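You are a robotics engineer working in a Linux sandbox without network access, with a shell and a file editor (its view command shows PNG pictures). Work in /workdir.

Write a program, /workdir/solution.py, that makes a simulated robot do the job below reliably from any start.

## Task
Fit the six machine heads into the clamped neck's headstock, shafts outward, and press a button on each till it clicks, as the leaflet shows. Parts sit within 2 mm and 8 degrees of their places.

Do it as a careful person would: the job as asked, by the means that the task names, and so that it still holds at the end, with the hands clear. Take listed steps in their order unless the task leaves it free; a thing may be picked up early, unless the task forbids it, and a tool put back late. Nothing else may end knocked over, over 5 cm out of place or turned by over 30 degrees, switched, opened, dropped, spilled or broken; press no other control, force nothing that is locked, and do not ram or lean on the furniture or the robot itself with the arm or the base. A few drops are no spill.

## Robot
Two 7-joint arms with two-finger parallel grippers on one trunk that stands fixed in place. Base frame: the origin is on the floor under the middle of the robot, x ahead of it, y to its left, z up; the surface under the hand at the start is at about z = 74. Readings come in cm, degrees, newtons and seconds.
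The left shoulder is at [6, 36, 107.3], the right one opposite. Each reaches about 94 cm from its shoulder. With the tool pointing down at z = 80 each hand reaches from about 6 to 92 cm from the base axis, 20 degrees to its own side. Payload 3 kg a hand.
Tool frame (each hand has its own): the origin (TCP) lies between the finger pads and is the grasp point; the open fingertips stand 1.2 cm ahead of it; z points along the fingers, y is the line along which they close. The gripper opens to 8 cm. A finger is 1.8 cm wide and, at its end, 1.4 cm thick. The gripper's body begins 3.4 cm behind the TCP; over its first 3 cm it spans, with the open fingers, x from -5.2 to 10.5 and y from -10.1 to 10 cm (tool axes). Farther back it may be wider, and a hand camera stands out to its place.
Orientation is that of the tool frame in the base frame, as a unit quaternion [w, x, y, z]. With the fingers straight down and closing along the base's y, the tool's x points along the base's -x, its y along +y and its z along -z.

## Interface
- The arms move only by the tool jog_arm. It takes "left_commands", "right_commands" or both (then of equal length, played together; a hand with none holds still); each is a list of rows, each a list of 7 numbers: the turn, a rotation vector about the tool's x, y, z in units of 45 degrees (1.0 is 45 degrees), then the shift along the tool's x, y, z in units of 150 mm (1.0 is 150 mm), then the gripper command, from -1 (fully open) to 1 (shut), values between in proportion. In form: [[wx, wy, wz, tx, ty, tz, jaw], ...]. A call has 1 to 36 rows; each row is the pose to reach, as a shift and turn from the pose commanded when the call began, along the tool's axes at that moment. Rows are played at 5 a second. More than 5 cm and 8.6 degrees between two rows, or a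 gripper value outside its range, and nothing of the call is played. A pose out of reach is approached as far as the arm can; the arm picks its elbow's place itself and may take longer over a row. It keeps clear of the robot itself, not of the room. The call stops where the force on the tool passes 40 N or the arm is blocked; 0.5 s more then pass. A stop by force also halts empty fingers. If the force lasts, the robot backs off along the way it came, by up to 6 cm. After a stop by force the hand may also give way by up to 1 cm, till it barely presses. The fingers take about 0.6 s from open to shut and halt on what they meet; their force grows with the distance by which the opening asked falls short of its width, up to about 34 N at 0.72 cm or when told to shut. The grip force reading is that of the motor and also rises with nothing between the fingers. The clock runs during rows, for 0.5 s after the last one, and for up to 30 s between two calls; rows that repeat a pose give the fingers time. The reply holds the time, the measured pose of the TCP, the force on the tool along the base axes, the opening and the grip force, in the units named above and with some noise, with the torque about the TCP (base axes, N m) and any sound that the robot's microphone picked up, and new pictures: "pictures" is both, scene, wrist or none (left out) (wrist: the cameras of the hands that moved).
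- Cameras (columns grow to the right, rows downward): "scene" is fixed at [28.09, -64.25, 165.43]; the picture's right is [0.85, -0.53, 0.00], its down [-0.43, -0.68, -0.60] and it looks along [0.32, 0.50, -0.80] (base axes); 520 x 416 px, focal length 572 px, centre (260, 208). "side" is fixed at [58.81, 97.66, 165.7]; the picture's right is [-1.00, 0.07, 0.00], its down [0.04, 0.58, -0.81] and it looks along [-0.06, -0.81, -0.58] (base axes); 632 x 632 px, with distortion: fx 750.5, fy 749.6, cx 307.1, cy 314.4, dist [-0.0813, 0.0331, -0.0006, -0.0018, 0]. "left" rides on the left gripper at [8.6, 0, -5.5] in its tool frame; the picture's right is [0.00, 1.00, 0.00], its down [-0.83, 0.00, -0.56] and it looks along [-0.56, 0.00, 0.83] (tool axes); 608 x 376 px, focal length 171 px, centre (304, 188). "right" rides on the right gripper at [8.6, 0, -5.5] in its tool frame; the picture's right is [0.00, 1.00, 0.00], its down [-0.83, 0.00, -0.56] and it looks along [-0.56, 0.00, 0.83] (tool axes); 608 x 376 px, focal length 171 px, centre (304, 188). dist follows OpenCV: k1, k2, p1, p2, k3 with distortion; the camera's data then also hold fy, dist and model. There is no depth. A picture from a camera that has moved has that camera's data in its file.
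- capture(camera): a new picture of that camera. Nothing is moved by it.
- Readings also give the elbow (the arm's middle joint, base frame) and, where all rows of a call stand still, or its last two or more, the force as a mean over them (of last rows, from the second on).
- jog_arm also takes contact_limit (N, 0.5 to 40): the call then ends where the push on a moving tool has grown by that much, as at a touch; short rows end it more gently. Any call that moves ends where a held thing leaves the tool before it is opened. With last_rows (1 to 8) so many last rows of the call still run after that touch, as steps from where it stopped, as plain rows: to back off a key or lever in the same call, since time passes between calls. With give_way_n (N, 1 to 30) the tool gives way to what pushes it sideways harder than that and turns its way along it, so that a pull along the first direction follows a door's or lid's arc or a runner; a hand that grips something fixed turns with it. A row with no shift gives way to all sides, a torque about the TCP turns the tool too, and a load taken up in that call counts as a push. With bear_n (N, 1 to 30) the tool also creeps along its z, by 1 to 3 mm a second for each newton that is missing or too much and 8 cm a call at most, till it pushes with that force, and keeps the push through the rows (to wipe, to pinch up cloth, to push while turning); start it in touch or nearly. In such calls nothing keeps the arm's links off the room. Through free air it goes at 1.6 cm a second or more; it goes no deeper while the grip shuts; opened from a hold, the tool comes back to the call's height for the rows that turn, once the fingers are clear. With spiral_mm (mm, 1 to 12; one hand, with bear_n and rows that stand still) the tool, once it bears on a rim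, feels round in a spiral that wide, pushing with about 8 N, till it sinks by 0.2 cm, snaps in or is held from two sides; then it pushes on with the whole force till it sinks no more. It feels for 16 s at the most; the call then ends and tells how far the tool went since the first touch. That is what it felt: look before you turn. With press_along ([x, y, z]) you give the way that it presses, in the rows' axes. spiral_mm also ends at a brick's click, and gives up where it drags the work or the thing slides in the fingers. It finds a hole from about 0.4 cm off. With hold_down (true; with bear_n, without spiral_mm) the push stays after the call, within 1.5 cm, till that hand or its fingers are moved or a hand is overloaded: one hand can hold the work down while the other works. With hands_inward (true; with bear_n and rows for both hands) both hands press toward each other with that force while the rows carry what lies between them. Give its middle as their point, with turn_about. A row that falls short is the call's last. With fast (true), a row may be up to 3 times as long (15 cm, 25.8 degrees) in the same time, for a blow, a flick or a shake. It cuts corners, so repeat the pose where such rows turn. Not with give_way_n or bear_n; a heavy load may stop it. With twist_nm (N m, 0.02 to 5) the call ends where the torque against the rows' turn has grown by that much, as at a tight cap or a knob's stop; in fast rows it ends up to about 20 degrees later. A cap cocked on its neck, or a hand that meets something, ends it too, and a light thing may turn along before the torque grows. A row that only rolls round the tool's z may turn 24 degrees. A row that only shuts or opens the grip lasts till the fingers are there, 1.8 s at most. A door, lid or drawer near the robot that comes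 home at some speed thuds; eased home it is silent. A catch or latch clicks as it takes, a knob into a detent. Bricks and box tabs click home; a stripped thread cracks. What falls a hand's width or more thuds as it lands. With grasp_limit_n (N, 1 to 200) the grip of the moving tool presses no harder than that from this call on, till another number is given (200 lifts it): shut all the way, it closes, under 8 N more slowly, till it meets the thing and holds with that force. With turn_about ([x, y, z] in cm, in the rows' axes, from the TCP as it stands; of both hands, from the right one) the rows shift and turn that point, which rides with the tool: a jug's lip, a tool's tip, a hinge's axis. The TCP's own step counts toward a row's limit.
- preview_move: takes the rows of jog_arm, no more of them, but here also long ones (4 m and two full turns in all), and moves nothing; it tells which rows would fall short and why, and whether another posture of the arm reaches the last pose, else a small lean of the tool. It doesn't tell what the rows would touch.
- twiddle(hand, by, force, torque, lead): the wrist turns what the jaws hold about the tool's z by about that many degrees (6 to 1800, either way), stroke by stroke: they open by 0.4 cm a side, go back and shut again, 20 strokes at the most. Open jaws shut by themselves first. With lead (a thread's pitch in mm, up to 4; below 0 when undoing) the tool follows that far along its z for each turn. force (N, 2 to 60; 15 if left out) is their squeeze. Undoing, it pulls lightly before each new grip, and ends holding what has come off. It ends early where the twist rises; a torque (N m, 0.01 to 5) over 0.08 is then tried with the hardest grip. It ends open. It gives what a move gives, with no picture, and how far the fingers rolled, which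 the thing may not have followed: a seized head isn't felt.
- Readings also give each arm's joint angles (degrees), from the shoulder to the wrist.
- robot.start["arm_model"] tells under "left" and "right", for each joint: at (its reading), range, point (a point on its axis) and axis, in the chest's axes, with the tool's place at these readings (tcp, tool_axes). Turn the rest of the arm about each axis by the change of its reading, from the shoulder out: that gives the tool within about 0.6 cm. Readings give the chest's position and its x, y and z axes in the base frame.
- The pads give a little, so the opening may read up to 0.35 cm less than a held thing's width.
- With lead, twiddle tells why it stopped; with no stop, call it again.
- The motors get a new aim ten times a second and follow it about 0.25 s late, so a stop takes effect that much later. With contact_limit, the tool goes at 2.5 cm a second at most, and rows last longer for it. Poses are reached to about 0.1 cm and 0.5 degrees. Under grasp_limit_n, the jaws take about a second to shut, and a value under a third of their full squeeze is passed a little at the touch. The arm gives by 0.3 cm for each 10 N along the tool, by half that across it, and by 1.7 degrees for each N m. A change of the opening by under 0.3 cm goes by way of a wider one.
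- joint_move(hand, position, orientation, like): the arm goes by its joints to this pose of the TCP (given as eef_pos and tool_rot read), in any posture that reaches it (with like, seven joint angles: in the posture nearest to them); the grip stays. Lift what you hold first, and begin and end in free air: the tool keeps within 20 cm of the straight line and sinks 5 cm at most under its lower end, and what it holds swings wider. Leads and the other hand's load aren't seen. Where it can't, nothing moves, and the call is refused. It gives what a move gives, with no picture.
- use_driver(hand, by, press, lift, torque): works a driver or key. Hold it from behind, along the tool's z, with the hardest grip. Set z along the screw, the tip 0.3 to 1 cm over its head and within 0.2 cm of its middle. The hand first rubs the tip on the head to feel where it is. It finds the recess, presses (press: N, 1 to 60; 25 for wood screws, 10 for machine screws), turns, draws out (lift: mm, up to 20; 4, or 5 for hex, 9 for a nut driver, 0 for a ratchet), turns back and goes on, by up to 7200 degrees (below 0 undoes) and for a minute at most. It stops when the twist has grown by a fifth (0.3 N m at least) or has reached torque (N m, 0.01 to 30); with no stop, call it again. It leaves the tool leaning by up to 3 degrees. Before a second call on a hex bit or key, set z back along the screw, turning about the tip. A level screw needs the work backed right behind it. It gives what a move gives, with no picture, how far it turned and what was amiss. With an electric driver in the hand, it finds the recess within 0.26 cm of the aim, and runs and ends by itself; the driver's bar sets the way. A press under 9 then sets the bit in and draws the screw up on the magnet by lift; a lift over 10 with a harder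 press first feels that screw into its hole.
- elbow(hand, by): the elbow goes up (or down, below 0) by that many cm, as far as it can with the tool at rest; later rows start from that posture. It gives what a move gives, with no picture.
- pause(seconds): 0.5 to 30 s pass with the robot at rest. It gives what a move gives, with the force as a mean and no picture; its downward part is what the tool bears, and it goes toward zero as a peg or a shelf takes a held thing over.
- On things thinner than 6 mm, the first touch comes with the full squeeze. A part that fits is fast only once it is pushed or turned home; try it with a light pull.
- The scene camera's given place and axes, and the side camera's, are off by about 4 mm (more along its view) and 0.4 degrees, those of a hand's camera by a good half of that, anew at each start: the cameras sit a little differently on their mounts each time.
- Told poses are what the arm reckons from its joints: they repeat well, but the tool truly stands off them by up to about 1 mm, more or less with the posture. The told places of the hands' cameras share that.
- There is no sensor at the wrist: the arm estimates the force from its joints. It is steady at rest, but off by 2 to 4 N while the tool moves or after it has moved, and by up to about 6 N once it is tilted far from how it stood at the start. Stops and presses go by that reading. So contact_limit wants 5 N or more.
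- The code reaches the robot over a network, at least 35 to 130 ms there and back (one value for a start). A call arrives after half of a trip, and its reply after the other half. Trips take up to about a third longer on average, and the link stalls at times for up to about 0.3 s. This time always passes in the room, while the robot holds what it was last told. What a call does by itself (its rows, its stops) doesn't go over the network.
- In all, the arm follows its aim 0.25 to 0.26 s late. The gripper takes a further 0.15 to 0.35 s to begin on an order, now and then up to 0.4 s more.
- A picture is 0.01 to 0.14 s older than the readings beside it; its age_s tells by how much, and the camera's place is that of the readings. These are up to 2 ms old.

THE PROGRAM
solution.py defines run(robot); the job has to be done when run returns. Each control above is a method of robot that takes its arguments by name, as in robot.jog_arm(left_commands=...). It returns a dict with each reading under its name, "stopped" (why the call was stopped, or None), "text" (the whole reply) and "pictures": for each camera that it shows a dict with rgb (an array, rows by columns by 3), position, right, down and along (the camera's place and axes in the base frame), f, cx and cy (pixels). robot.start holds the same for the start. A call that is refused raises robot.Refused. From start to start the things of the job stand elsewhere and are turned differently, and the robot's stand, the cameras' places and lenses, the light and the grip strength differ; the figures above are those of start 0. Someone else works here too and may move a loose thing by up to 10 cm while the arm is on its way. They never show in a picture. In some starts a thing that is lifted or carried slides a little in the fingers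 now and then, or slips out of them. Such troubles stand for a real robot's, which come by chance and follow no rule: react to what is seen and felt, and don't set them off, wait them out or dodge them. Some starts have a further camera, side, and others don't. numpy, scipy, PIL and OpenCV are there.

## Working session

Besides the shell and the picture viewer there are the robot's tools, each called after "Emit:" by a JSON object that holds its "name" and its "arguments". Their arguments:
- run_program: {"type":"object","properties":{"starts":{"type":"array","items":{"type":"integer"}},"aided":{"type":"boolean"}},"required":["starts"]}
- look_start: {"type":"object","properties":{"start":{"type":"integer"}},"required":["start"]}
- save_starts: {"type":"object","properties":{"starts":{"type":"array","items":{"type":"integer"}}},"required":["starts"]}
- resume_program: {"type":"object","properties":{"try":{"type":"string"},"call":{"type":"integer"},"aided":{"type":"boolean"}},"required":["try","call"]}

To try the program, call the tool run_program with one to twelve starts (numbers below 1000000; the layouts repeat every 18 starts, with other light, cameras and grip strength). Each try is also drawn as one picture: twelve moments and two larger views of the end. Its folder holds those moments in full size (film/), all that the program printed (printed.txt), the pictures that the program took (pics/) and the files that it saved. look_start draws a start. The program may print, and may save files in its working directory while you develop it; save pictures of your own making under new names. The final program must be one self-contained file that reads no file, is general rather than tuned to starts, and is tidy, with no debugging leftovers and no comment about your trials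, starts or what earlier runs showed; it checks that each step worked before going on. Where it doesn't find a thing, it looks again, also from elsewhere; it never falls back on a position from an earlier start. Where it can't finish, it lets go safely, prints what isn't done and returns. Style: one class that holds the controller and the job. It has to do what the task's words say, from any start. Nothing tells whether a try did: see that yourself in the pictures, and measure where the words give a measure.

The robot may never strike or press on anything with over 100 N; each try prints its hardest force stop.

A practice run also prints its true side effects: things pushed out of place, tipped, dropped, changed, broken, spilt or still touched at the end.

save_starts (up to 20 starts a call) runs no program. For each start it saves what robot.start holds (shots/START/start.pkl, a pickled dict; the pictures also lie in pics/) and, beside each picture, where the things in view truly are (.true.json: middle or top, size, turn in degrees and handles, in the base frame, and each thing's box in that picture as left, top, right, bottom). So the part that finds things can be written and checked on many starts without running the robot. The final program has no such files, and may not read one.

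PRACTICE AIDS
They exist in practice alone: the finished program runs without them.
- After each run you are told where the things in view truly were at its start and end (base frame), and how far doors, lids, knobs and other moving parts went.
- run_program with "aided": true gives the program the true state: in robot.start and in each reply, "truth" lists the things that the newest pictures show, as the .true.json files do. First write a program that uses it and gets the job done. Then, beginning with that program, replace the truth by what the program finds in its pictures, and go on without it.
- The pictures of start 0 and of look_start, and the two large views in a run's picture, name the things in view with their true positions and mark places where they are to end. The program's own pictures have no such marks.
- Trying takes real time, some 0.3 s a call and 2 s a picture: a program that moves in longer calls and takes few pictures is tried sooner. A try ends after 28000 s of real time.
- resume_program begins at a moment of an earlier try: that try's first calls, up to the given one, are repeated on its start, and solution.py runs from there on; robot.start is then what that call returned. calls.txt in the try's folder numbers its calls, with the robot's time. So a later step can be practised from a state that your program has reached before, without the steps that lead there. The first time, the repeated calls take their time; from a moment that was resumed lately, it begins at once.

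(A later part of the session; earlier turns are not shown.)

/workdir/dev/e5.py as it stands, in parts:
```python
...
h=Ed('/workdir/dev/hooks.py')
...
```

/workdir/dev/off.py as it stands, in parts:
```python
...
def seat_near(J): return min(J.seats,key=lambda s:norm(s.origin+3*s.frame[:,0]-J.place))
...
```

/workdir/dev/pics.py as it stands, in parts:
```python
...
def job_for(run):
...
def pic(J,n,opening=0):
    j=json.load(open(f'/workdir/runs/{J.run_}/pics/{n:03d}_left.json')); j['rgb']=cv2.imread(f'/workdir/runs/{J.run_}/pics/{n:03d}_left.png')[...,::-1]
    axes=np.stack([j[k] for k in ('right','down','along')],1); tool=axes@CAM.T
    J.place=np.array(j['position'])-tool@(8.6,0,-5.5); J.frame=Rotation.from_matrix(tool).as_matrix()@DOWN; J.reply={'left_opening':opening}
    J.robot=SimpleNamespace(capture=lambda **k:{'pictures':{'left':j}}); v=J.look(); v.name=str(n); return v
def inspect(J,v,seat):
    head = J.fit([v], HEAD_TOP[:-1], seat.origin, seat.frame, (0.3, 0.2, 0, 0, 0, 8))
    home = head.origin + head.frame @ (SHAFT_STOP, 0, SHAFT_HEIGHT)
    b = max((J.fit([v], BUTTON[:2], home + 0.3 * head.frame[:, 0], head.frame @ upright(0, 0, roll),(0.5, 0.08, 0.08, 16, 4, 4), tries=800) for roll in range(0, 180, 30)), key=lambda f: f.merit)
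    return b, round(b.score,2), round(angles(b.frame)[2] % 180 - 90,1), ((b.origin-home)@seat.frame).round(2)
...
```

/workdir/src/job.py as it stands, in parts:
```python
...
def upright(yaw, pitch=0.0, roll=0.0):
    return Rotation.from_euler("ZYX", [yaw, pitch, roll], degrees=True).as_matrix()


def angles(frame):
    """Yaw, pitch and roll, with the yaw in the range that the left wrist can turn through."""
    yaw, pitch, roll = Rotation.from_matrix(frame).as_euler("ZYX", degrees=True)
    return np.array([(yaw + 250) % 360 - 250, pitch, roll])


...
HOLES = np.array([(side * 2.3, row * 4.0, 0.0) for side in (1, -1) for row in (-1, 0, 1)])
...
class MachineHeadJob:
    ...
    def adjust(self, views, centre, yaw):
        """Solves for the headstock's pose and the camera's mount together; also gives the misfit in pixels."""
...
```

Emit:
{"name": "run_program", "arguments": {"starts": [76,84,85,86,87,88,89,90,91,92,93,94]}}

```text
start 76: the program ran to its end; ended at 546 s after 316 calls; force stops 0; side effects: none; picture: runs/052_start76/film.png
truly, at the start (base frame, cm): machine head middle [48.9, 14.6, 76.6], turned -110.0 degrees; machine head middle [47.1, 9.8, 76.6], turned -110.0 degrees; machine head middle [45.3, 4.9, 76.6], turned -110.0 degrees; machine head middle [55.3, 12.3, 76.6], turned -110.0 degrees; machine head middle [53.5, 7.4, 76.6], turned -110.0 degrees; machine head middle [51.6, 2.5, 76.6], turned -110.0 degrees; tuning button middle [72.6, 22.9, 76.3], turned -92.0 degrees; tuning button middle [72.5, 17.7, 76.3], turned -92.0 degrees; tuning button middle [72.3, 12.5, 76.3], turned -92.0 degrees; tuning button middle [77.8, 22.7, 76.3], turned -92.0 degrees; tuning button middle [77.7, 17.5, 76.3], turned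 -92.0 degrees; tuning button middle [77.5, 12.3, 76.3], turned -92.0 degrees; drilled walnut block middle [50.3, 8.5, 75.6], turned -110.0 degrees
truly, at the end (base frame, cm): machine head middle [68.9, -6.0, 79.6], turned -91.0 degrees; machine head middle [68.9, -2.0, 79.6], turned -90.0 degrees; machine head middle [68.9, 2.0, 79.6], turned -90.0 degrees; machine head middle [62.5, -6.0, 79.6], turned 91.0 degrees; machine head middle [62.5, -2.0, 79.6], turned 90.0 degrees; machine head middle [62.5, 2.0, 79.6], turned 91.0 degrees; tuning button middle [71.4, -6.1, 80.9], turned 89.0 degrees; tuning button middle [71.4, -2.0, 80.9], turned 90.0 degrees; tuning button middle [71.4, 2.0, 80.9], turned 90.0 degrees; tuning button middle [60.0, -6.0, 80.9], turned 91.0 degrees; tuning button middle [60.0, -2.0, 80.9], turned 90.0 degrees; tuning button middle [60.0, 2.0, 80.9], turned 91.0 degrees; drilled walnut block middle [50.3, 8.5, 75.6], turned -110.0 degrees; grooved walnut block middle [75.0, 17.6, 74.9], turned -92.0 degrees
All six heads and buttons are fitted.

start 84: the program ran to its end; ended at 568 s after 343 calls; force stops 0; side effects: none; picture: runs/052_start84/film.png
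truly, at the start (base frame, cm): machine head middle [47.3, 19.4, 76.6], turned -81.0 degrees; machine head middle [48.2, 14.2, 76.6], turned -81.0 degrees; machine head middle [49.0, 9.1, 76.6], turned -81.0 degrees; machine head middle [54.0, 20.5, 76.6], turned -81.0 degrees; machine head middle [54.9, 15.3, 76.6], turned -81.0 degrees; machine head middle [55.7, 10.2, 76.6], turned -81.0 degrees; tuning button middle [72.5, 8.2, 76.3], turned -73.0 degrees; tuning button middle [74.0, 3.2, 76.3], turned -73.0 degrees; tuning button middle [75.5, -1.8, 76.3], turned -73.0 degrees; tuning button middle [77.4, 9.7, 76.3], turned -73.0 degrees; tuning button middle [79.0, 4.7, 76.3], turned -73.0 degrees; tuning button middle [80.5, -0.2, 76.3], turned -73.0 degrees; drilled walnut block middle [51.6, 14.8, 75.6], turned -81.0 degrees
truly, at the end (base frame, cm): machine head middle [68.9, -11.0, 79.6], turned -89.0 degrees; machine head middle [68.9, -7.0, 79.6], turned -89.0 degrees; machine head middle [62.5, -11.0, 79.6], turned 90.0 degrees; machine head middle [68.9, -3.0, 79.6], turned -89.0 degrees; machine head middle [62.5, -7.0, 79.6], turned 90.0 degrees; machine head middle [62.5, -3.0, 79.6], turned 90.0 degrees; tuning button middle [71.4, -10.9, 80.9], turned 91.0 degrees; tuning button middle [71.4, -6.9, 80.9], turned 91.0 degrees; tuning button middle [60.0, -11.0, 80.9], turned 90.0 degrees; tuning button middle [71.4, -2.9, 80.9], turned 91.0 degrees; tuning button middle [60.0, -7.0, 80.9], turned 90.0 degrees; tuning button middle [60.0, -3.0, 80.9], turned 90.0 degrees; drilled walnut block middle [51.6, 14.8, 75.6], turned -81.0 degrees; grooved walnut block middle [76.6, 4.1, 74.9], turned -73.0 degrees
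All six heads and buttons are fitted.

start 85: the program ran to its end; ended at 564 s after 328 calls; force stops 0; side effects: none; picture: runs/052_start85/film.png
truly, at the start (base frame, cm): machine head middle [44.7, 22.0, 76.6], turned -67.0 degrees; machine head middle [46.8, 17.2, 76.6], turned -67.0 degrees; machine head middle [48.8, 12.4, 76.6], turned -67.0 degrees; machine head middle [51.0, 24.7, 76.6], turned -67.0 degrees; machine head middle [53.0, 19.9, 76.6], turned -67.0 degrees; machine head middle [55.0, 15.1, 76.6], turned -67.0 degrees; tuning button middle [64.0, 20.4, 76.3], turned -73.0 degrees; tuning button middle [65.6, 15.5, 76.3], turned -73.0 degrees; tuning button middle [67.1, 10.5, 76.3], turned -73.0 degrees; tuning button middle [69.0, 21.9, 76.3], turned -73.0 degrees; tuning button middle [70.5, 17.0, 76.3], turned -73.0 degrees; tuning button middle [72.0, 12.0, 76.3], turned -73.0 degrees; drilled walnut block middle [50.0, 18.6, 75.6], turned -67.0 degrees
truly, at the end (base frame, cm): machine head middle [63.9, -11.0, 79.6], turned -89.0 degrees; machine head middle [63.9, -7.0, 79.6], turned -90.0 degrees; machine head middle [57.5, -11.0, 79.6], turned 89.0 degrees; machine head middle [63.9, -3.0, 79.6], turned -90.0 degrees; machine head middle [57.5, -7.0, 79.6], turned 91.0 degrees; machine head middle [57.5, -3.0, 79.6], turned 91.0 degrees; tuning button middle [66.4, -10.9, 80.9], turned 91.0 degrees; tuning button middle [66.4, -7.0, 80.9], turned 90.0 degrees; tuning button middle [55.0, -10.9, 80.9], turned 89.0 degrees; tuning button middle [66.4, -3.0, 80.9], turned 90.0 degrees; tuning button middle [55.0, -7.0, 80.9], turned 91.0 degrees; tuning button middle [55.0, -3.1, 80.9], turned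 91.0 degrees; drilled walnut block middle [50.0, 18.6, 75.6], turned -67.0 degrees; grooved walnut block middle [68.0, 16.2, 74.9], turned -73.0 degrees
All six heads and buttons are fitted.

start 86: the program ran to its end; ended at 547 s after 335 calls; force stops 0; side effects: none; picture: runs/052_start86/film.png
truly, at the start (base frame, cm): machine head middle [53.6, 21.3, 76.6], turned -93.0 degrees; machine head middle [53.3, 16.1, 76.6], turned -93.0 degrees; machine head middle [53.0, 10.9, 76.6], turned -93.0 degrees; machine head middle [60.4, 21.0, 76.6], turned -93.0 degrees; machine head middle [60.1, 15.8, 76.6], turned -93.0 degrees; machine head middle [59.8, 10.6, 76.6], turned -93.0 degrees; tuning button middle [69.7, 23.3, 76.3], turned -85.0 degrees; tuning button middle [70.1, 18.1, 76.3], turned -85.0 degrees; tuning button middle [70.5, 12.9, 76.3], turned -85.0 degrees; tuning button middle [74.9, 23.7, 76.3], turned -85.0 degrees; tuning button middle [75.3, 18.5, 76.3], turned -85.0 degrees; tuning button middle [75.7, 13.4, 76.3], turned -85.0 degrees; drilled walnut block middle [56.8, 15.9, 75.6], turned -93.0 degrees; grooved walnut block middle [72.7, 18.3, 74.9], turned -85.0 degrees
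truly, at the end (base frame, cm): machine head middle [68.9, -11.0, 79.6], turned -91.0 degrees; machine head middle [68.9, -7.0, 79.6], turned -90.0 degrees; machine head middle [68.9, -3.0, 79.6], turned -89.0 degrees; machine head middle [62.5, -11.0, 79.6], turned 89.0 degrees; machine head middle [62.5, -7.0, 79.6], turned 90.0 degrees; machine head middle [62.5, -3.0, 79.6], turned 90.0 degrees; tuning button middle [71.4, -11.1, 80.9], turned 89.0 degrees; tuning button middle [71.4, -7.1, 80.9], turned 90.0 degrees; tuning button middle [71.4, -3.0, 80.9], turned 91.0 degrees; tuning button middle [60.0, -11.0, 80.9], turned 89.0 degrees; tuning button middle [60.0, -7.0, 80.9], turned 90.0 degrees; tuning button middle [60.0, -3.1, 80.9], turned 90.0 degrees; drilled walnut block middle [56.8, 15.9, 75.6], turned -93.0 degrees; grooved walnut block middle [72.6, 18.3, 74.9], turned -85.0 degrees
All six heads and buttons are fitted.

start 87: the program ran to its end; ended at 532 s after 317 calls; force stops 1, the hardest at 40 N; side effects: none; picture: runs/052_start87/film.png
truly, at the start (base frame, cm): machine head middle [48.0, 26.5, 76.6], turned -88.0 degrees; machine head middle [48.2, 21.3, 76.6], turned -88.0 degrees; machine head middle [48.3, 16.1, 76.6], turned -88.0 degrees; machine head middle [54.8, 26.7, 76.6], turned -88.0 degrees; machine head middle [55.0, 21.5, 76.6], turned -88.0 degrees; machine head middle [55.1, 16.3, 76.6], turned -88.0 degrees; tuning button middle [67.6, 24.9, 76.3], turned -71.0 degrees; tuning button middle [69.3, 20.0, 76.3], turned -71.0 degrees; tuning button middle [70.9, 15.1, 76.3], turned -71.0 degrees; tuning button middle [72.5, 26.6, 76.3], turned -71.0 degrees; tuning button middle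 [74.2, 21.7, 76.3], turned -71.0 degrees; tuning button middle [75.8, 16.7, 76.3], turned -71.0 degrees; drilled walnut block middle [51.6, 21.4, 75.6], turned -88.0 degrees
truly, at the end (base frame, cm): machine head middle [63.9, -6.0, 79.6], turned -89.0 degrees; machine head middle [63.9, -2.0, 79.6], turned -89.0 degrees; machine head middle [63.9, 2.0, 79.6], turned -90.0 degrees; machine head middle [57.5, -6.0, 79.6], turned 89.0 degrees; machine head middle [57.5, -2.0, 79.6], turned 90.0 degrees; machine head middle [57.5, 2.0, 79.6], turned 90.0 degrees; tuning button middle [66.4, -6.0, 80.9], turned 91.0 degrees; tuning button middle [66.4, -2.0, 80.9], turned 91.0 degrees; tuning button middle [55.0, -5.9, 80.9], turned 89.0 degrees; tuning button middle [66.4, 2.0, 80.9], turned 90.0 degrees; tuning button middle [55.0, -2.0, 80.9], turned 90.0 degrees; tuning button middle [55.0, 2.0, 80.9], turned 90.0 degrees; drilled walnut block middle [51.6, 21.4, 75.6], turned -88.0 degrees; grooved walnut block middle [71.7, 20.8, 74.9], turned -71.0 degrees
All six heads and buttons are fitted.

start 88: the program ran to its end; ended at 551 s after 324 calls; force stops 0; side effects: none; picture: runs/052_start88/film.png
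truly, at the start (base frame, cm): machine head middle [40.2, 10.3, 76.6], turned -57.0 degrees; machine head middle [43.0, 6.0, 76.6], turned -57.0 degrees; machine head middle [45.9, 1.6, 76.6], turned -57.0 degrees; machine head middle [45.9, 14.0, 76.6], turned -57.0 degrees; machine head middle [48.7, 9.7, 76.6], turned -57.0 degrees; machine head middle [51.6, 5.3, 76.6], turned -57.0 degrees; tuning button middle [63.0, 20.1, 76.3], turned -95.0 degrees; tuning button middle [62.5, 14.9, 76.3], turned -95.0 degrees; tuning button middle [62.1, 9.7, 76.3], turned -95.0 degrees; tuning button middle [68.1, 19.6, 76.3], turned -95.0 degrees; tuning button middle [67.7, 14.4, 76.3], turned -95.0 degrees; tuning button middle [67.3, 9.3, 76.3], turned -95.0 degrees
truly, at the end (base frame, cm): machine head middle [63.9, -11.0, 79.6], turned -89.0 degrees; machine head middle [63.9, -3.0, 79.6], turned -89.0 degrees; machine head middle [57.5, -7.0, 79.6], turned 90.0 degrees; machine head middle [63.9, -7.0, 79.6], turned -89.0 degrees; machine head middle [57.5, -11.0, 79.6], turned 90.0 degrees; machine head middle [57.5, -3.0, 79.6], turned 90.0 degrees; tuning button middle [66.4, -11.0, 80.9], turned 91.0 degrees; tuning button middle [66.4, -7.0, 80.9], turned 91.0 degrees; tuning button middle [66.4, -3.0, 80.9], turned 91.0 degrees; tuning button middle [55.0, -11.0, 80.9], turned 90.0 degrees; tuning button middle [55.0, -7.0, 80.9], turned 90.0 degrees; tuning button middle [55.0, -3.0, 80.9], turned 90.0 degrees; drilled walnut block middle [46.0, 7.9, 75.6], turned -57.0 degrees; grooved walnut block middle [65.1, 14.7, 74.9], turned -95.0 degrees
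All six heads and buttons are fitted.

start 89: the program ran to its end; ended at 572 s after 341 calls; force stops 0; side effects: none; picture: runs/052_start89/film.png
truly, at the start (base frame, cm): machine head middle [50.8, 19.5, 76.6], turned -122.0 degrees; machine head middle [48.1, 15.0, 76.6], turned -122.0 degrees; machine head middle [45.4, 10.6, 76.6], turned -122.0 degrees; machine head middle [56.6, 15.9, 76.6], turned -122.0 degrees; machine head middle [53.9, 11.5, 76.6], turned -122.0 degrees; machine head middle [51.2, 7.0, 76.6], turned -122.0 degrees; tuning button middle [65.6, 12.0, 76.3], turned -94.0 degrees; tuning button middle [65.2, 6.8, 76.3], turned -94.0 degrees; tuning button middle [64.9, 1.6, 76.3], turned -94.0 degrees; tuning button middle [70.8, 11.6, 76.3], turned -94.0 degrees; tuning button middle [70.4, 6.4, 76.3], turned -94.0 degrees; tuning button middle [70.1, 1.2, 76.3], turned -94.0 degrees; leaflet middle [89.0, -5.9, 87.3], turned -90.0 degrees; drilled walnut block middle [51.0, 13.2, 75.6], turned -122.0 degrees; grooved walnut block middle [67.8, 6.6, 74.9], turned -94.0 degrees
truly, at the end (base frame, cm): machine head middle [63.9, -8.0, 79.6], turned -89.0 degrees; machine head middle [63.9, -12.0, 79.6], turned -89.0 degrees; machine head middle [63.9, -16.0, 79.6], turned -89.0 degrees; machine head middle [57.5, -8.0, 79.6], turned 90.0 degrees; machine head middle [57.5, -12.0, 79.6], turned 90.0 degrees; machine head middle [57.5, -16.0, 79.6], turned 90.0 degrees; tuning button middle [66.4, -16.0, 80.9], turned 91.0 degrees; tuning button middle [66.4, -11.9, 80.9], turned 91.0 degrees; tuning button middle [66.4, -7.9, 80.9], turned 91.0 degrees; tuning button middle [55.0, -16.0, 80.9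], turned 90.0 degrees; tuning button middle [55.0, -12.0, 80.9], turned 90.0 degrees; tuning button middle [55.0, -8.0, 80.9], turned 90.0 degrees; drilled walnut block middle [51.0, 13.2, 75.6], turned -122.0 degrees; grooved walnut block middle [67.8, 6.6, 74.9], turned -94.0 degrees
All six heads and buttons are fitted.

start 90: the program ran to its end; ended at 547 s after 319 calls; force stops 0; side effects: none; picture: runs/052_start90/film.png
truly, at the start (base frame, cm): machine head middle [49.3, 24.9, 76.6], turned -106.0 degrees; machine head middle [47.9, 19.9, 76.6], turned -106.0 degrees; machine head middle [46.5, 14.9, 76.6], turned -106.0 degrees; machine head middle [55.8, 23.1, 76.6], turned -106.0 degrees; machine head middle [54.4, 18.1, 76.6], turned -106.0 degrees; machine head middle [53.0, 13.1, 76.6], turned -106.0 degrees; tuning button middle [78.5, 18.0, 76.3], turned -88.0 degrees; tuning button middle [78.7, 12.8, 76.3], turned -88.0 degrees; tuning button middle [78.9, 7.6, 76.3], turned -88.0 degrees; tuning button middle [83.7, 18.2, 76.3], turned -88.0 degrees; tuning button middle [83.9, 13.0, 76.3], turned -88.0 degrees; tuning button middle [84.1, 7.8, 76.3], turned -88.0 degrees; leaflet middle [80.5, -23.8, 87.3], turned -91.0 degrees; drilled walnut block middle [51.2, 19.0, 75.6], turned -106.0 degrees
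truly, at the end (base frame, cm): machine head middle [63.9, -11.0, 79.6], turned -90.0 degrees; machine head middle [63.9, -7.0, 79.6], turned -89.0 degrees; machine head middle [63.9, -3.0, 79.6], turned -90.0 degrees; machine head middle [57.5, -11.0, 79.6], turned 91.0 degrees; machine head middle [57.5, -7.0, 79.6], turned 89.0 degrees; machine head middle [57.5, -3.0, 79.6], turned 91.0 degrees; tuning button middle [66.4, -11.0, 80.9], turned 90.0 degrees; tuning button middle [66.4, -6.9, 80.9], turned 91.0 degrees; tuning button middle [66.4, -3.0, 80.9], turned 90.0 degrees; tuning button middle [55.0, -11.1, 80.9], turned 91.0 degrees; tuning button middle [55.0, -7.0, 80.9], turned 89.0 degrees; tuning button middle [55.0, -3.1, 80.9], turned 91.0 degrees; drilled walnut block middle [51.2, 19.0, 75.6], turned -106.0 degrees
All six heads and buttons are fitted.

start 91: the program ran to its end; ended at 558 s after 332 calls; force stops 0; side effects: none; picture: runs/052_start91/film.png
truly, at the start (base frame, cm): machine head middle [49.6, 30.6, 76.6], turned -106.0 degrees; machine head middle [48.1, 25.6, 76.6], turned -106.0 degrees; machine head middle [46.7, 20.6, 76.6], turned -106.0 degrees; machine head middle [56.1, 28.7, 76.6], turned -106.0 degrees; machine head middle [54.6, 23.7, 76.6], turned -106.0 degrees; machine head middle [53.2, 18.7, 76.6], turned -106.0 degrees; tuning button middle [66.4, 30.3, 76.3], turned -100.0 degrees; tuning button middle [65.6, 25.2, 76.3], turned -100.0 degrees; tuning button middle [64.7, 20.1, 76.3], turned -100.0 degrees; tuning button middle [71.6, 29.5, 76.3], turned -100.0 degrees; tuning button middle [70.7, 24.3, 76.3], turned -100.0 degrees; tuning button middle [69.8, 19.2, 76.3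], turned -100.0 degrees
truly, at the end (base frame, cm): machine head middle [68.9, 7.0, 79.6], turned -90.0 degrees; machine head middle [68.9, -1.0, 79.6], turned -89.0 degrees; machine head middle [68.9, 3.0, 79.6], turned -89.0 degrees; machine head middle [62.5, 7.0, 79.6], turned 91.0 degrees; machine head middle [62.5, -1.0, 79.6], turned 91.0 degrees; machine head middle [62.5, 3.0, 79.6], turned 91.0 degrees; tuning button middle [71.4, 3.1, 80.9], turned 91.0 degrees; tuning button middle [71.4, -0.9, 80.9], turned 91.0 degrees; tuning button middle [71.4, 7.0, 80.9], turned 90.0 degrees; tuning button middle [60.0, 2.9, 80.9], turned 91.0 degrees; tuning button middle [60.0, -1.1, 80.9], turned 91.0 degrees; tuning button middle [60.0, 7.0, 80.9], turned 91.0 degrees; drilled walnut block middle [51.5, 24.6, 75.6], turned -106.0 degrees; grooved walnut block middle [68.1, 24.8, 74.9], turned -100.0 degrees
All six heads and buttons are fitted.

start 92: the program ran to its end; ended at 531 s after 312 calls; force stops 0; side effects: none; picture: runs/052_start92/film.png
truly, at the start (base frame, cm): machine head middle [49.6, 14.0, 76.6], turned -115.0 degrees; machine head middle [47.4, 9.3, 76.6], turned -115.0 degrees; machine head middle [45.2, 4.6, 76.6], turned -115.0 degrees; machine head middle [55.7, 11.2, 76.6], turned -115.0 degrees; machine head middle [53.6, 6.5, 76.6], turned -115.0 degrees; machine head middle [51.4, 1.7, 76.6], turned -115.0 degrees; tuning button middle [67.4, 19.1, 76.3], turned -96.0 degrees; tuning button middle [66.9, 13.9, 76.3], turned -96.0 degrees; tuning button middle [66.3, 8.7, 76.3], turned -96.0 degrees; tuning button middle [72.5, 18.6, 76.3], turned -96.0 degrees; tuning button middle [72.0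, 13.4, 76.3], turned -96.0 degrees; tuning button middle [71.5, 8.2, 76.3], turned -96.0 degrees; drilled walnut block middle [50.6, 7.9, 75.6], turned -115.0 degrees
truly, at the end (base frame, cm): machine head middle [63.9, -16.0, 79.6], turned -89.0 degrees; machine head middle [63.9, -12.0, 79.6], turned -89.0 degrees; machine head middle [63.9, -8.0, 79.6], turned -89.0 degrees; machine head middle [57.5, -16.0, 79.6], turned 89.0 degrees; machine head middle [57.5, -12.0, 79.6], turned 90.0 degrees; machine head middle [57.5, -8.0, 79.6], turned 89.0 degrees; tuning button middle [66.4, -15.9, 80.9], turned 91.0 degrees; tuning button middle [66.4, -12.0, 80.9], turned 91.0 degrees; tuning button middle [66.4, -8.0, 80.9], turned 91.0 degrees; tuning button middle [55.0, -15.9, 80.9], turned 89.0 degrees; tuning button middle [55.0, -12.0, 80.9], turned 90.0 degrees; tuning button middle [55.0, -7.9, 80.9], turned 89.0 degrees; drilled walnut block middle [50.6, 7.9, 75.6], turned -115.0 degrees; grooved walnut block middle [69.4, 13.7, 74.9], turned -96.0 degrees
All six heads and buttons are fitted.

start 93: the program ran to its end; ended at 614 s after 355 calls; force stops 0; side effects: none; picture: runs/052_start93/film.png
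truly, at the start (base frame, cm): machine head middle [42.3, 17.3, 76.6], turned -65.0 degrees; machine head middle [44.5, 12.6, 76.6], turned -65.0 degrees; machine head middle [46.7, 7.9, 76.6], turned -65.0 degrees; machine head middle [48.4, 20.2, 76.6], turned -65.0 degrees; machine head middle [50.7, 15.5, 76.6], turned -65.0 degrees; machine head middle [52.9, 10.8, 76.6], turned -65.0 degrees; tuning button middle [64.4, 20.4, 76.3], turned -105.0 degrees; tuning button middle [63.1, 15.4, 76.3], turned -105.0 degrees; tuning button middle [61.8, 10.3, 76.3], turned -105.0 degrees; tuning button middle [69.4, 19.1, 76.3], turned -105.0 degrees; tuning button middle [68.1, 14.0, 76.3], turned -105.0 degrees; tuning button middle [66.8, 9.0, 76.3], turned -105.0 degrees
truly, at the end (base frame, cm): machine head middle [68.9, -11.0, 79.6], turned -89.0 degrees; machine head middle [68.9, -7.0, 79.6], turned -89.0 degrees; machine head middle [62.5, -7.0, 79.6], turned 91.0 degrees; machine head middle [68.9, -3.0, 79.6], turned -91.0 degrees; machine head middle [62.5, -11.0, 79.6], turned 90.0 degrees; machine head middle [62.5, -3.0, 79.6], turned 91.0 degrees; tuning button middle [71.4, -10.9, 80.9], turned 91.0 degrees; tuning button middle [71.4, -7.0, 80.9], turned 91.0 degrees; tuning button middle [71.4, -3.1, 80.9], turned 89.0 degrees; tuning button middle [60.0, -11.0, 80.9], turned 90.0 degrees; tuning button middle [60.0, -7.1, 80.9], turned 91.0 degrees; tuning button middle [59.9, -3.1, 80.9], turned 91.0 degrees; drilled walnut block middle [47.7, 14.1, 75.6], turned -65.0 degrees; grooved walnut block middle [65.5, 14.7, 74.9], turned -105.0 degrees
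far hole 1: the part slipped out of the fingers
All six heads and buttons are fitted.

start 94: the program ran to its end; ended at 524 s after 318 calls; force stops 0; side effects: none; picture: runs/052_start94/film.png
truly, at the start (base frame, cm): machine head middle [48.9, 14.6, 76.6], turned -110.0 degrees; machine head middle [47.1, 9.8, 76.6], turned -110.0 degrees; machine head middle [45.3, 4.9, 76.6], turned -110.0 degrees; machine head middle [55.3, 12.3, 76.6], turned -110.0 degrees; machine head middle [53.5, 7.4, 76.6], turned -110.0 degrees; machine head middle [51.6, 2.5, 76.6], turned -110.0 degrees; tuning button middle [72.6, 22.9, 76.3], turned -92.0 degrees; tuning button middle [72.5, 17.7, 76.3], turned -92.0 degrees; tuning button middle [72.3, 12.5, 76.3], turned -92.0 degrees; tuning button middle [77.8, 22.7, 76.3], turned -92.0 degrees; tuning button middle [77.7, 17.5, 76.3], turned -92.0 degrees; tuning button middle [77.5, 12.3, 76.3], turned -92.0 degrees; drilled walnut block middle [50.3, 8.5, 75.6], turned -110.0 degrees
truly, at the end (base frame, cm): machine head middle [68.9, -6.0, 79.6], turned -90.0 degrees; machine head middle [68.9, -2.0, 79.6], turned -89.0 degrees; machine head middle [68.9, 2.0, 79.6], turned -89.0 degrees; machine head middle [62.5, -6.0, 79.6], turned 90.0 degrees; machine head middle [62.5, -2.0, 79.6], turned 90.0 degrees; machine head middle [62.5, 2.0, 79.6], turned 90.0 degrees; tuning button middle [71.4, -6.0, 80.9], turned 90.0 degrees; tuning button middle [71.4, -1.9, 80.9], turned 91.0 degrees; tuning button middle [71.4, 2.1, 80.9], turned 91.0 degrees; tuning button middle [60.0, -6.0, 80.9], turned 90.0 degrees; tuning button middle [60.0, -2.0, 80.9], turned 90.0 degrees; tuning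 button middle [60.0, 2.0, 80.9], turned 90.0 degrees; drilled walnut block middle [50.3, 8.5, 75.6], turned -110.0 degrees; grooved walnut block middle [75.0, 17.6, 74.9], turned -92.0 degrees
All six heads and buttons are fitted.
```

```bash
cd /workdir/dev && cat > endroll.py <<'E'
from pics import *
from multiprocessing import Pool
def one(run):
    J=job_for(run)
    x,m=J.adjust([pic(J,n,8) for n in J.ns[1:8]],J.centre,angles(J.neck)[0]); J.centre,J.neck,J.mount=x[:3],upright(x[3]),x[4:10]
    J.seats=[SimpleNamespace(name=str(k),origin=J.centre+J.neck@h,frame=J.neck@upright(0 if h[0]>0 else 180)) for k,h in enumerate(HOLES)]
    last={}
    for n in J.ns[-16:]:
        v=pic(J,n,0); s=seat_near(J); last[s.name]=(v,s)
    out=[]
    for k in sorted(last):
        b,score,roll,off=inspect(J,*last[k]); out.append(f'{roll:5.1f}({score:.2f},{off[0]:+.2f})')
    return run,' '.join(out)
if __name__=='__main__':
    with Pool(2) as p:
        for r in p.map(one,[d.split('/')[-1] for d in sorted(glob.glob('/workdir/runs/052_*'))]): print(*r)
E
export OMP_NUM_THREADS=1 OPENBLAS_NUM_THREADS=1; python3 endroll.py; cd ..; grep -v "jog_arm$\|capture$" runs/052_start87/calls.txt | head; cat runs/052_start87/printed.txt; ls runs/052_start87/film; cmp solution.py src/job.py && echo same
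```

```text
052_start76   0.4(0.73,-0.03)   0.3(0.73,-0.03)   1.8(0.72,-0.05)   1.3(0.75,-0.06)   1.6(0.72,-0.07)   2.1(0.74,-0.09)
052_start84   0.8(0.67,+0.10)  -0.5(0.71,-0.00)   0.5(0.69,-0.04)  -0.1(0.74,-0.04)  -0.0(0.73,-0.05)  -0.5(0.73,-0.03)
052_start85   1.0(0.74,-0.03)  -0.2(0.73,-0.02)  -0.3(0.74,-0.07)  -1.5(0.74,-0.04)   1.3(0.73,+0.03)   1.7(0.72,+0.03)
052_start86   1.8(0.71,+0.16)   0.3(0.71,+0.10)  -0.7(0.74,+0.00)  -0.9(0.77,-0.08)   1.0(0.75,+0.03)   1.2(0.74,+0.02)
052_start87   1.0(0.74,-0.04)   1.0(0.71,-0.02)   0.6(0.75,-0.03)   1.4(0.75,-0.06)   0.5(0.77,-0.01)   0.1(0.76,-0.01)
052_start88  -2.1(0.75,-0.01)  -3.1(0.75,-0.01)   1.9(0.72,+0.06)  -0.5(0.77,-0.05)   1.1(0.76,-0.00)   0.0(0.74,-0.04)
052_start89   0.7(0.73,+0.13)  -2.1(0.76,+0.02)   1.5(0.76,-0.00)   1.4(0.76,+0.00)   0.3(0.73,+0.04)   0.2(0.75,-0.01)
052_start90  -1.4(0.71,+0.02)   0.4(0.66,+0.07)   0.0(0.70,+0.04)   0.7(0.77,-0.00)  -0.9(0.77,+0.01)   1.4(0.75,-0.00)
052_start91   1.2(0.75,-0.01)   0.5(0.76,-0.02)   0.8(0.77,-0.01)   0.4(0.76,-0.02)  -0.7(0.75,+0.03)   0.1(0.76,+0.02)
052_start92  -0.3(0.74,+0.10)  -0.2(0.75,+0.00)  -0.3(0.74,-0.02)   1.4(0.77,+0.00)   0.6(0.75,+0.00)   0.2(0.75,-0.03)
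052_start93   1.5(0.69,+0.16)   4.4(0.74,+0.05)  -1.4(0.72,-0.04)   0.2(0.74,-0.01)   0.4(0.75,-0.02)  -0.6(0.75,-0.03)
052_start94   1.4(0.73,+0.08)   0.5(0.72,-0.03)  -0.8(0.72,+0.01)   0.9(0.75,-0.06)   1.5(0.72,-0.04)   1.9(0.75,-0.07)
All six heads and buttons are fitted.
00_0s.png
01_27s.png
02_51s.png
03_75s.png
04_100s.png
05_132s.png
06_182s.png
07_234s.png
08_289s.png
09_358s.png
10_443s.png
11_532s.png
same
```

View /workdir/runs/052_start87/film.png

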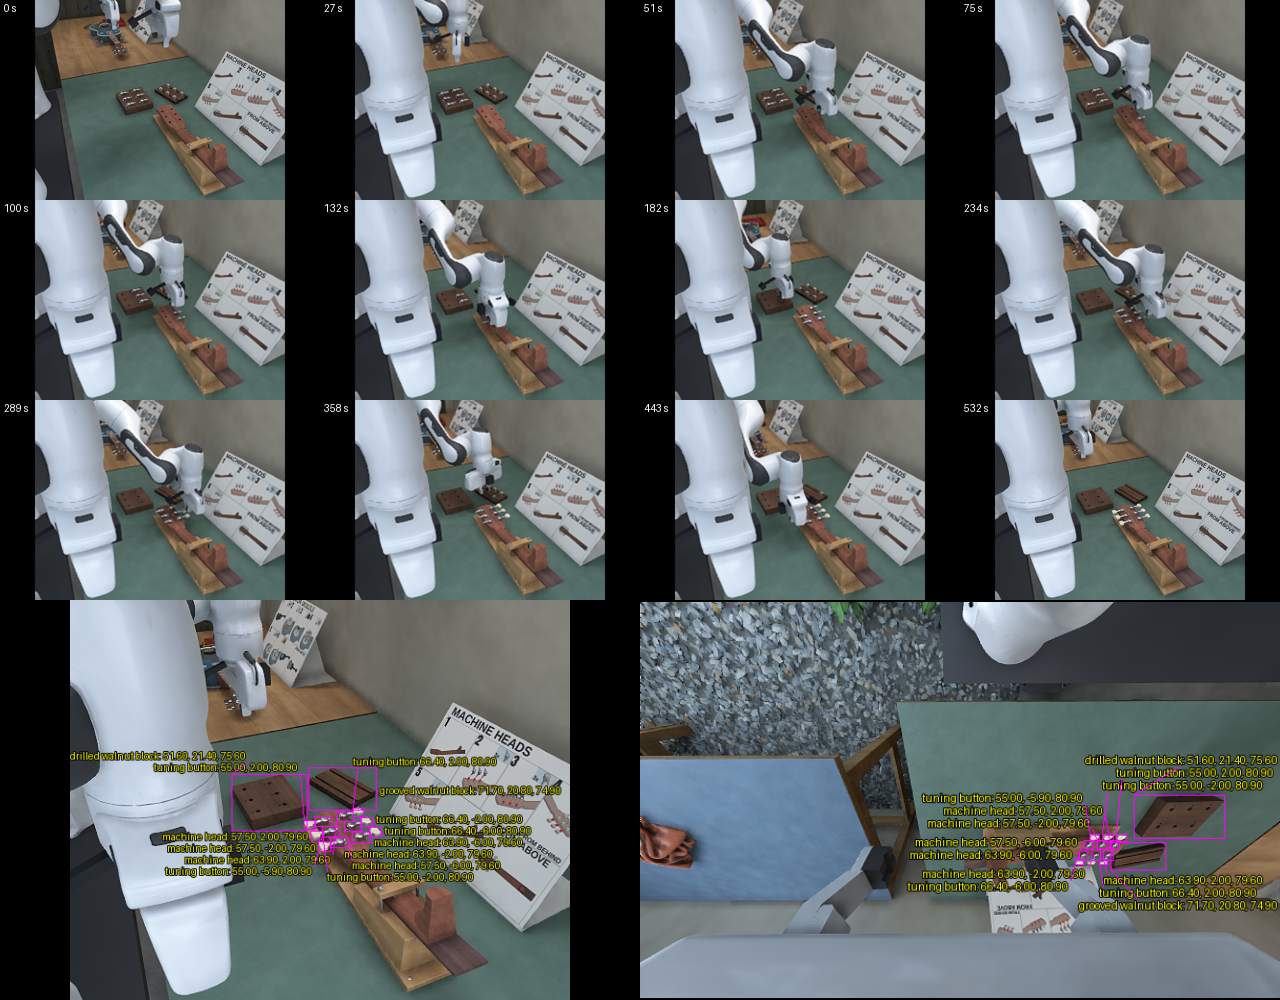

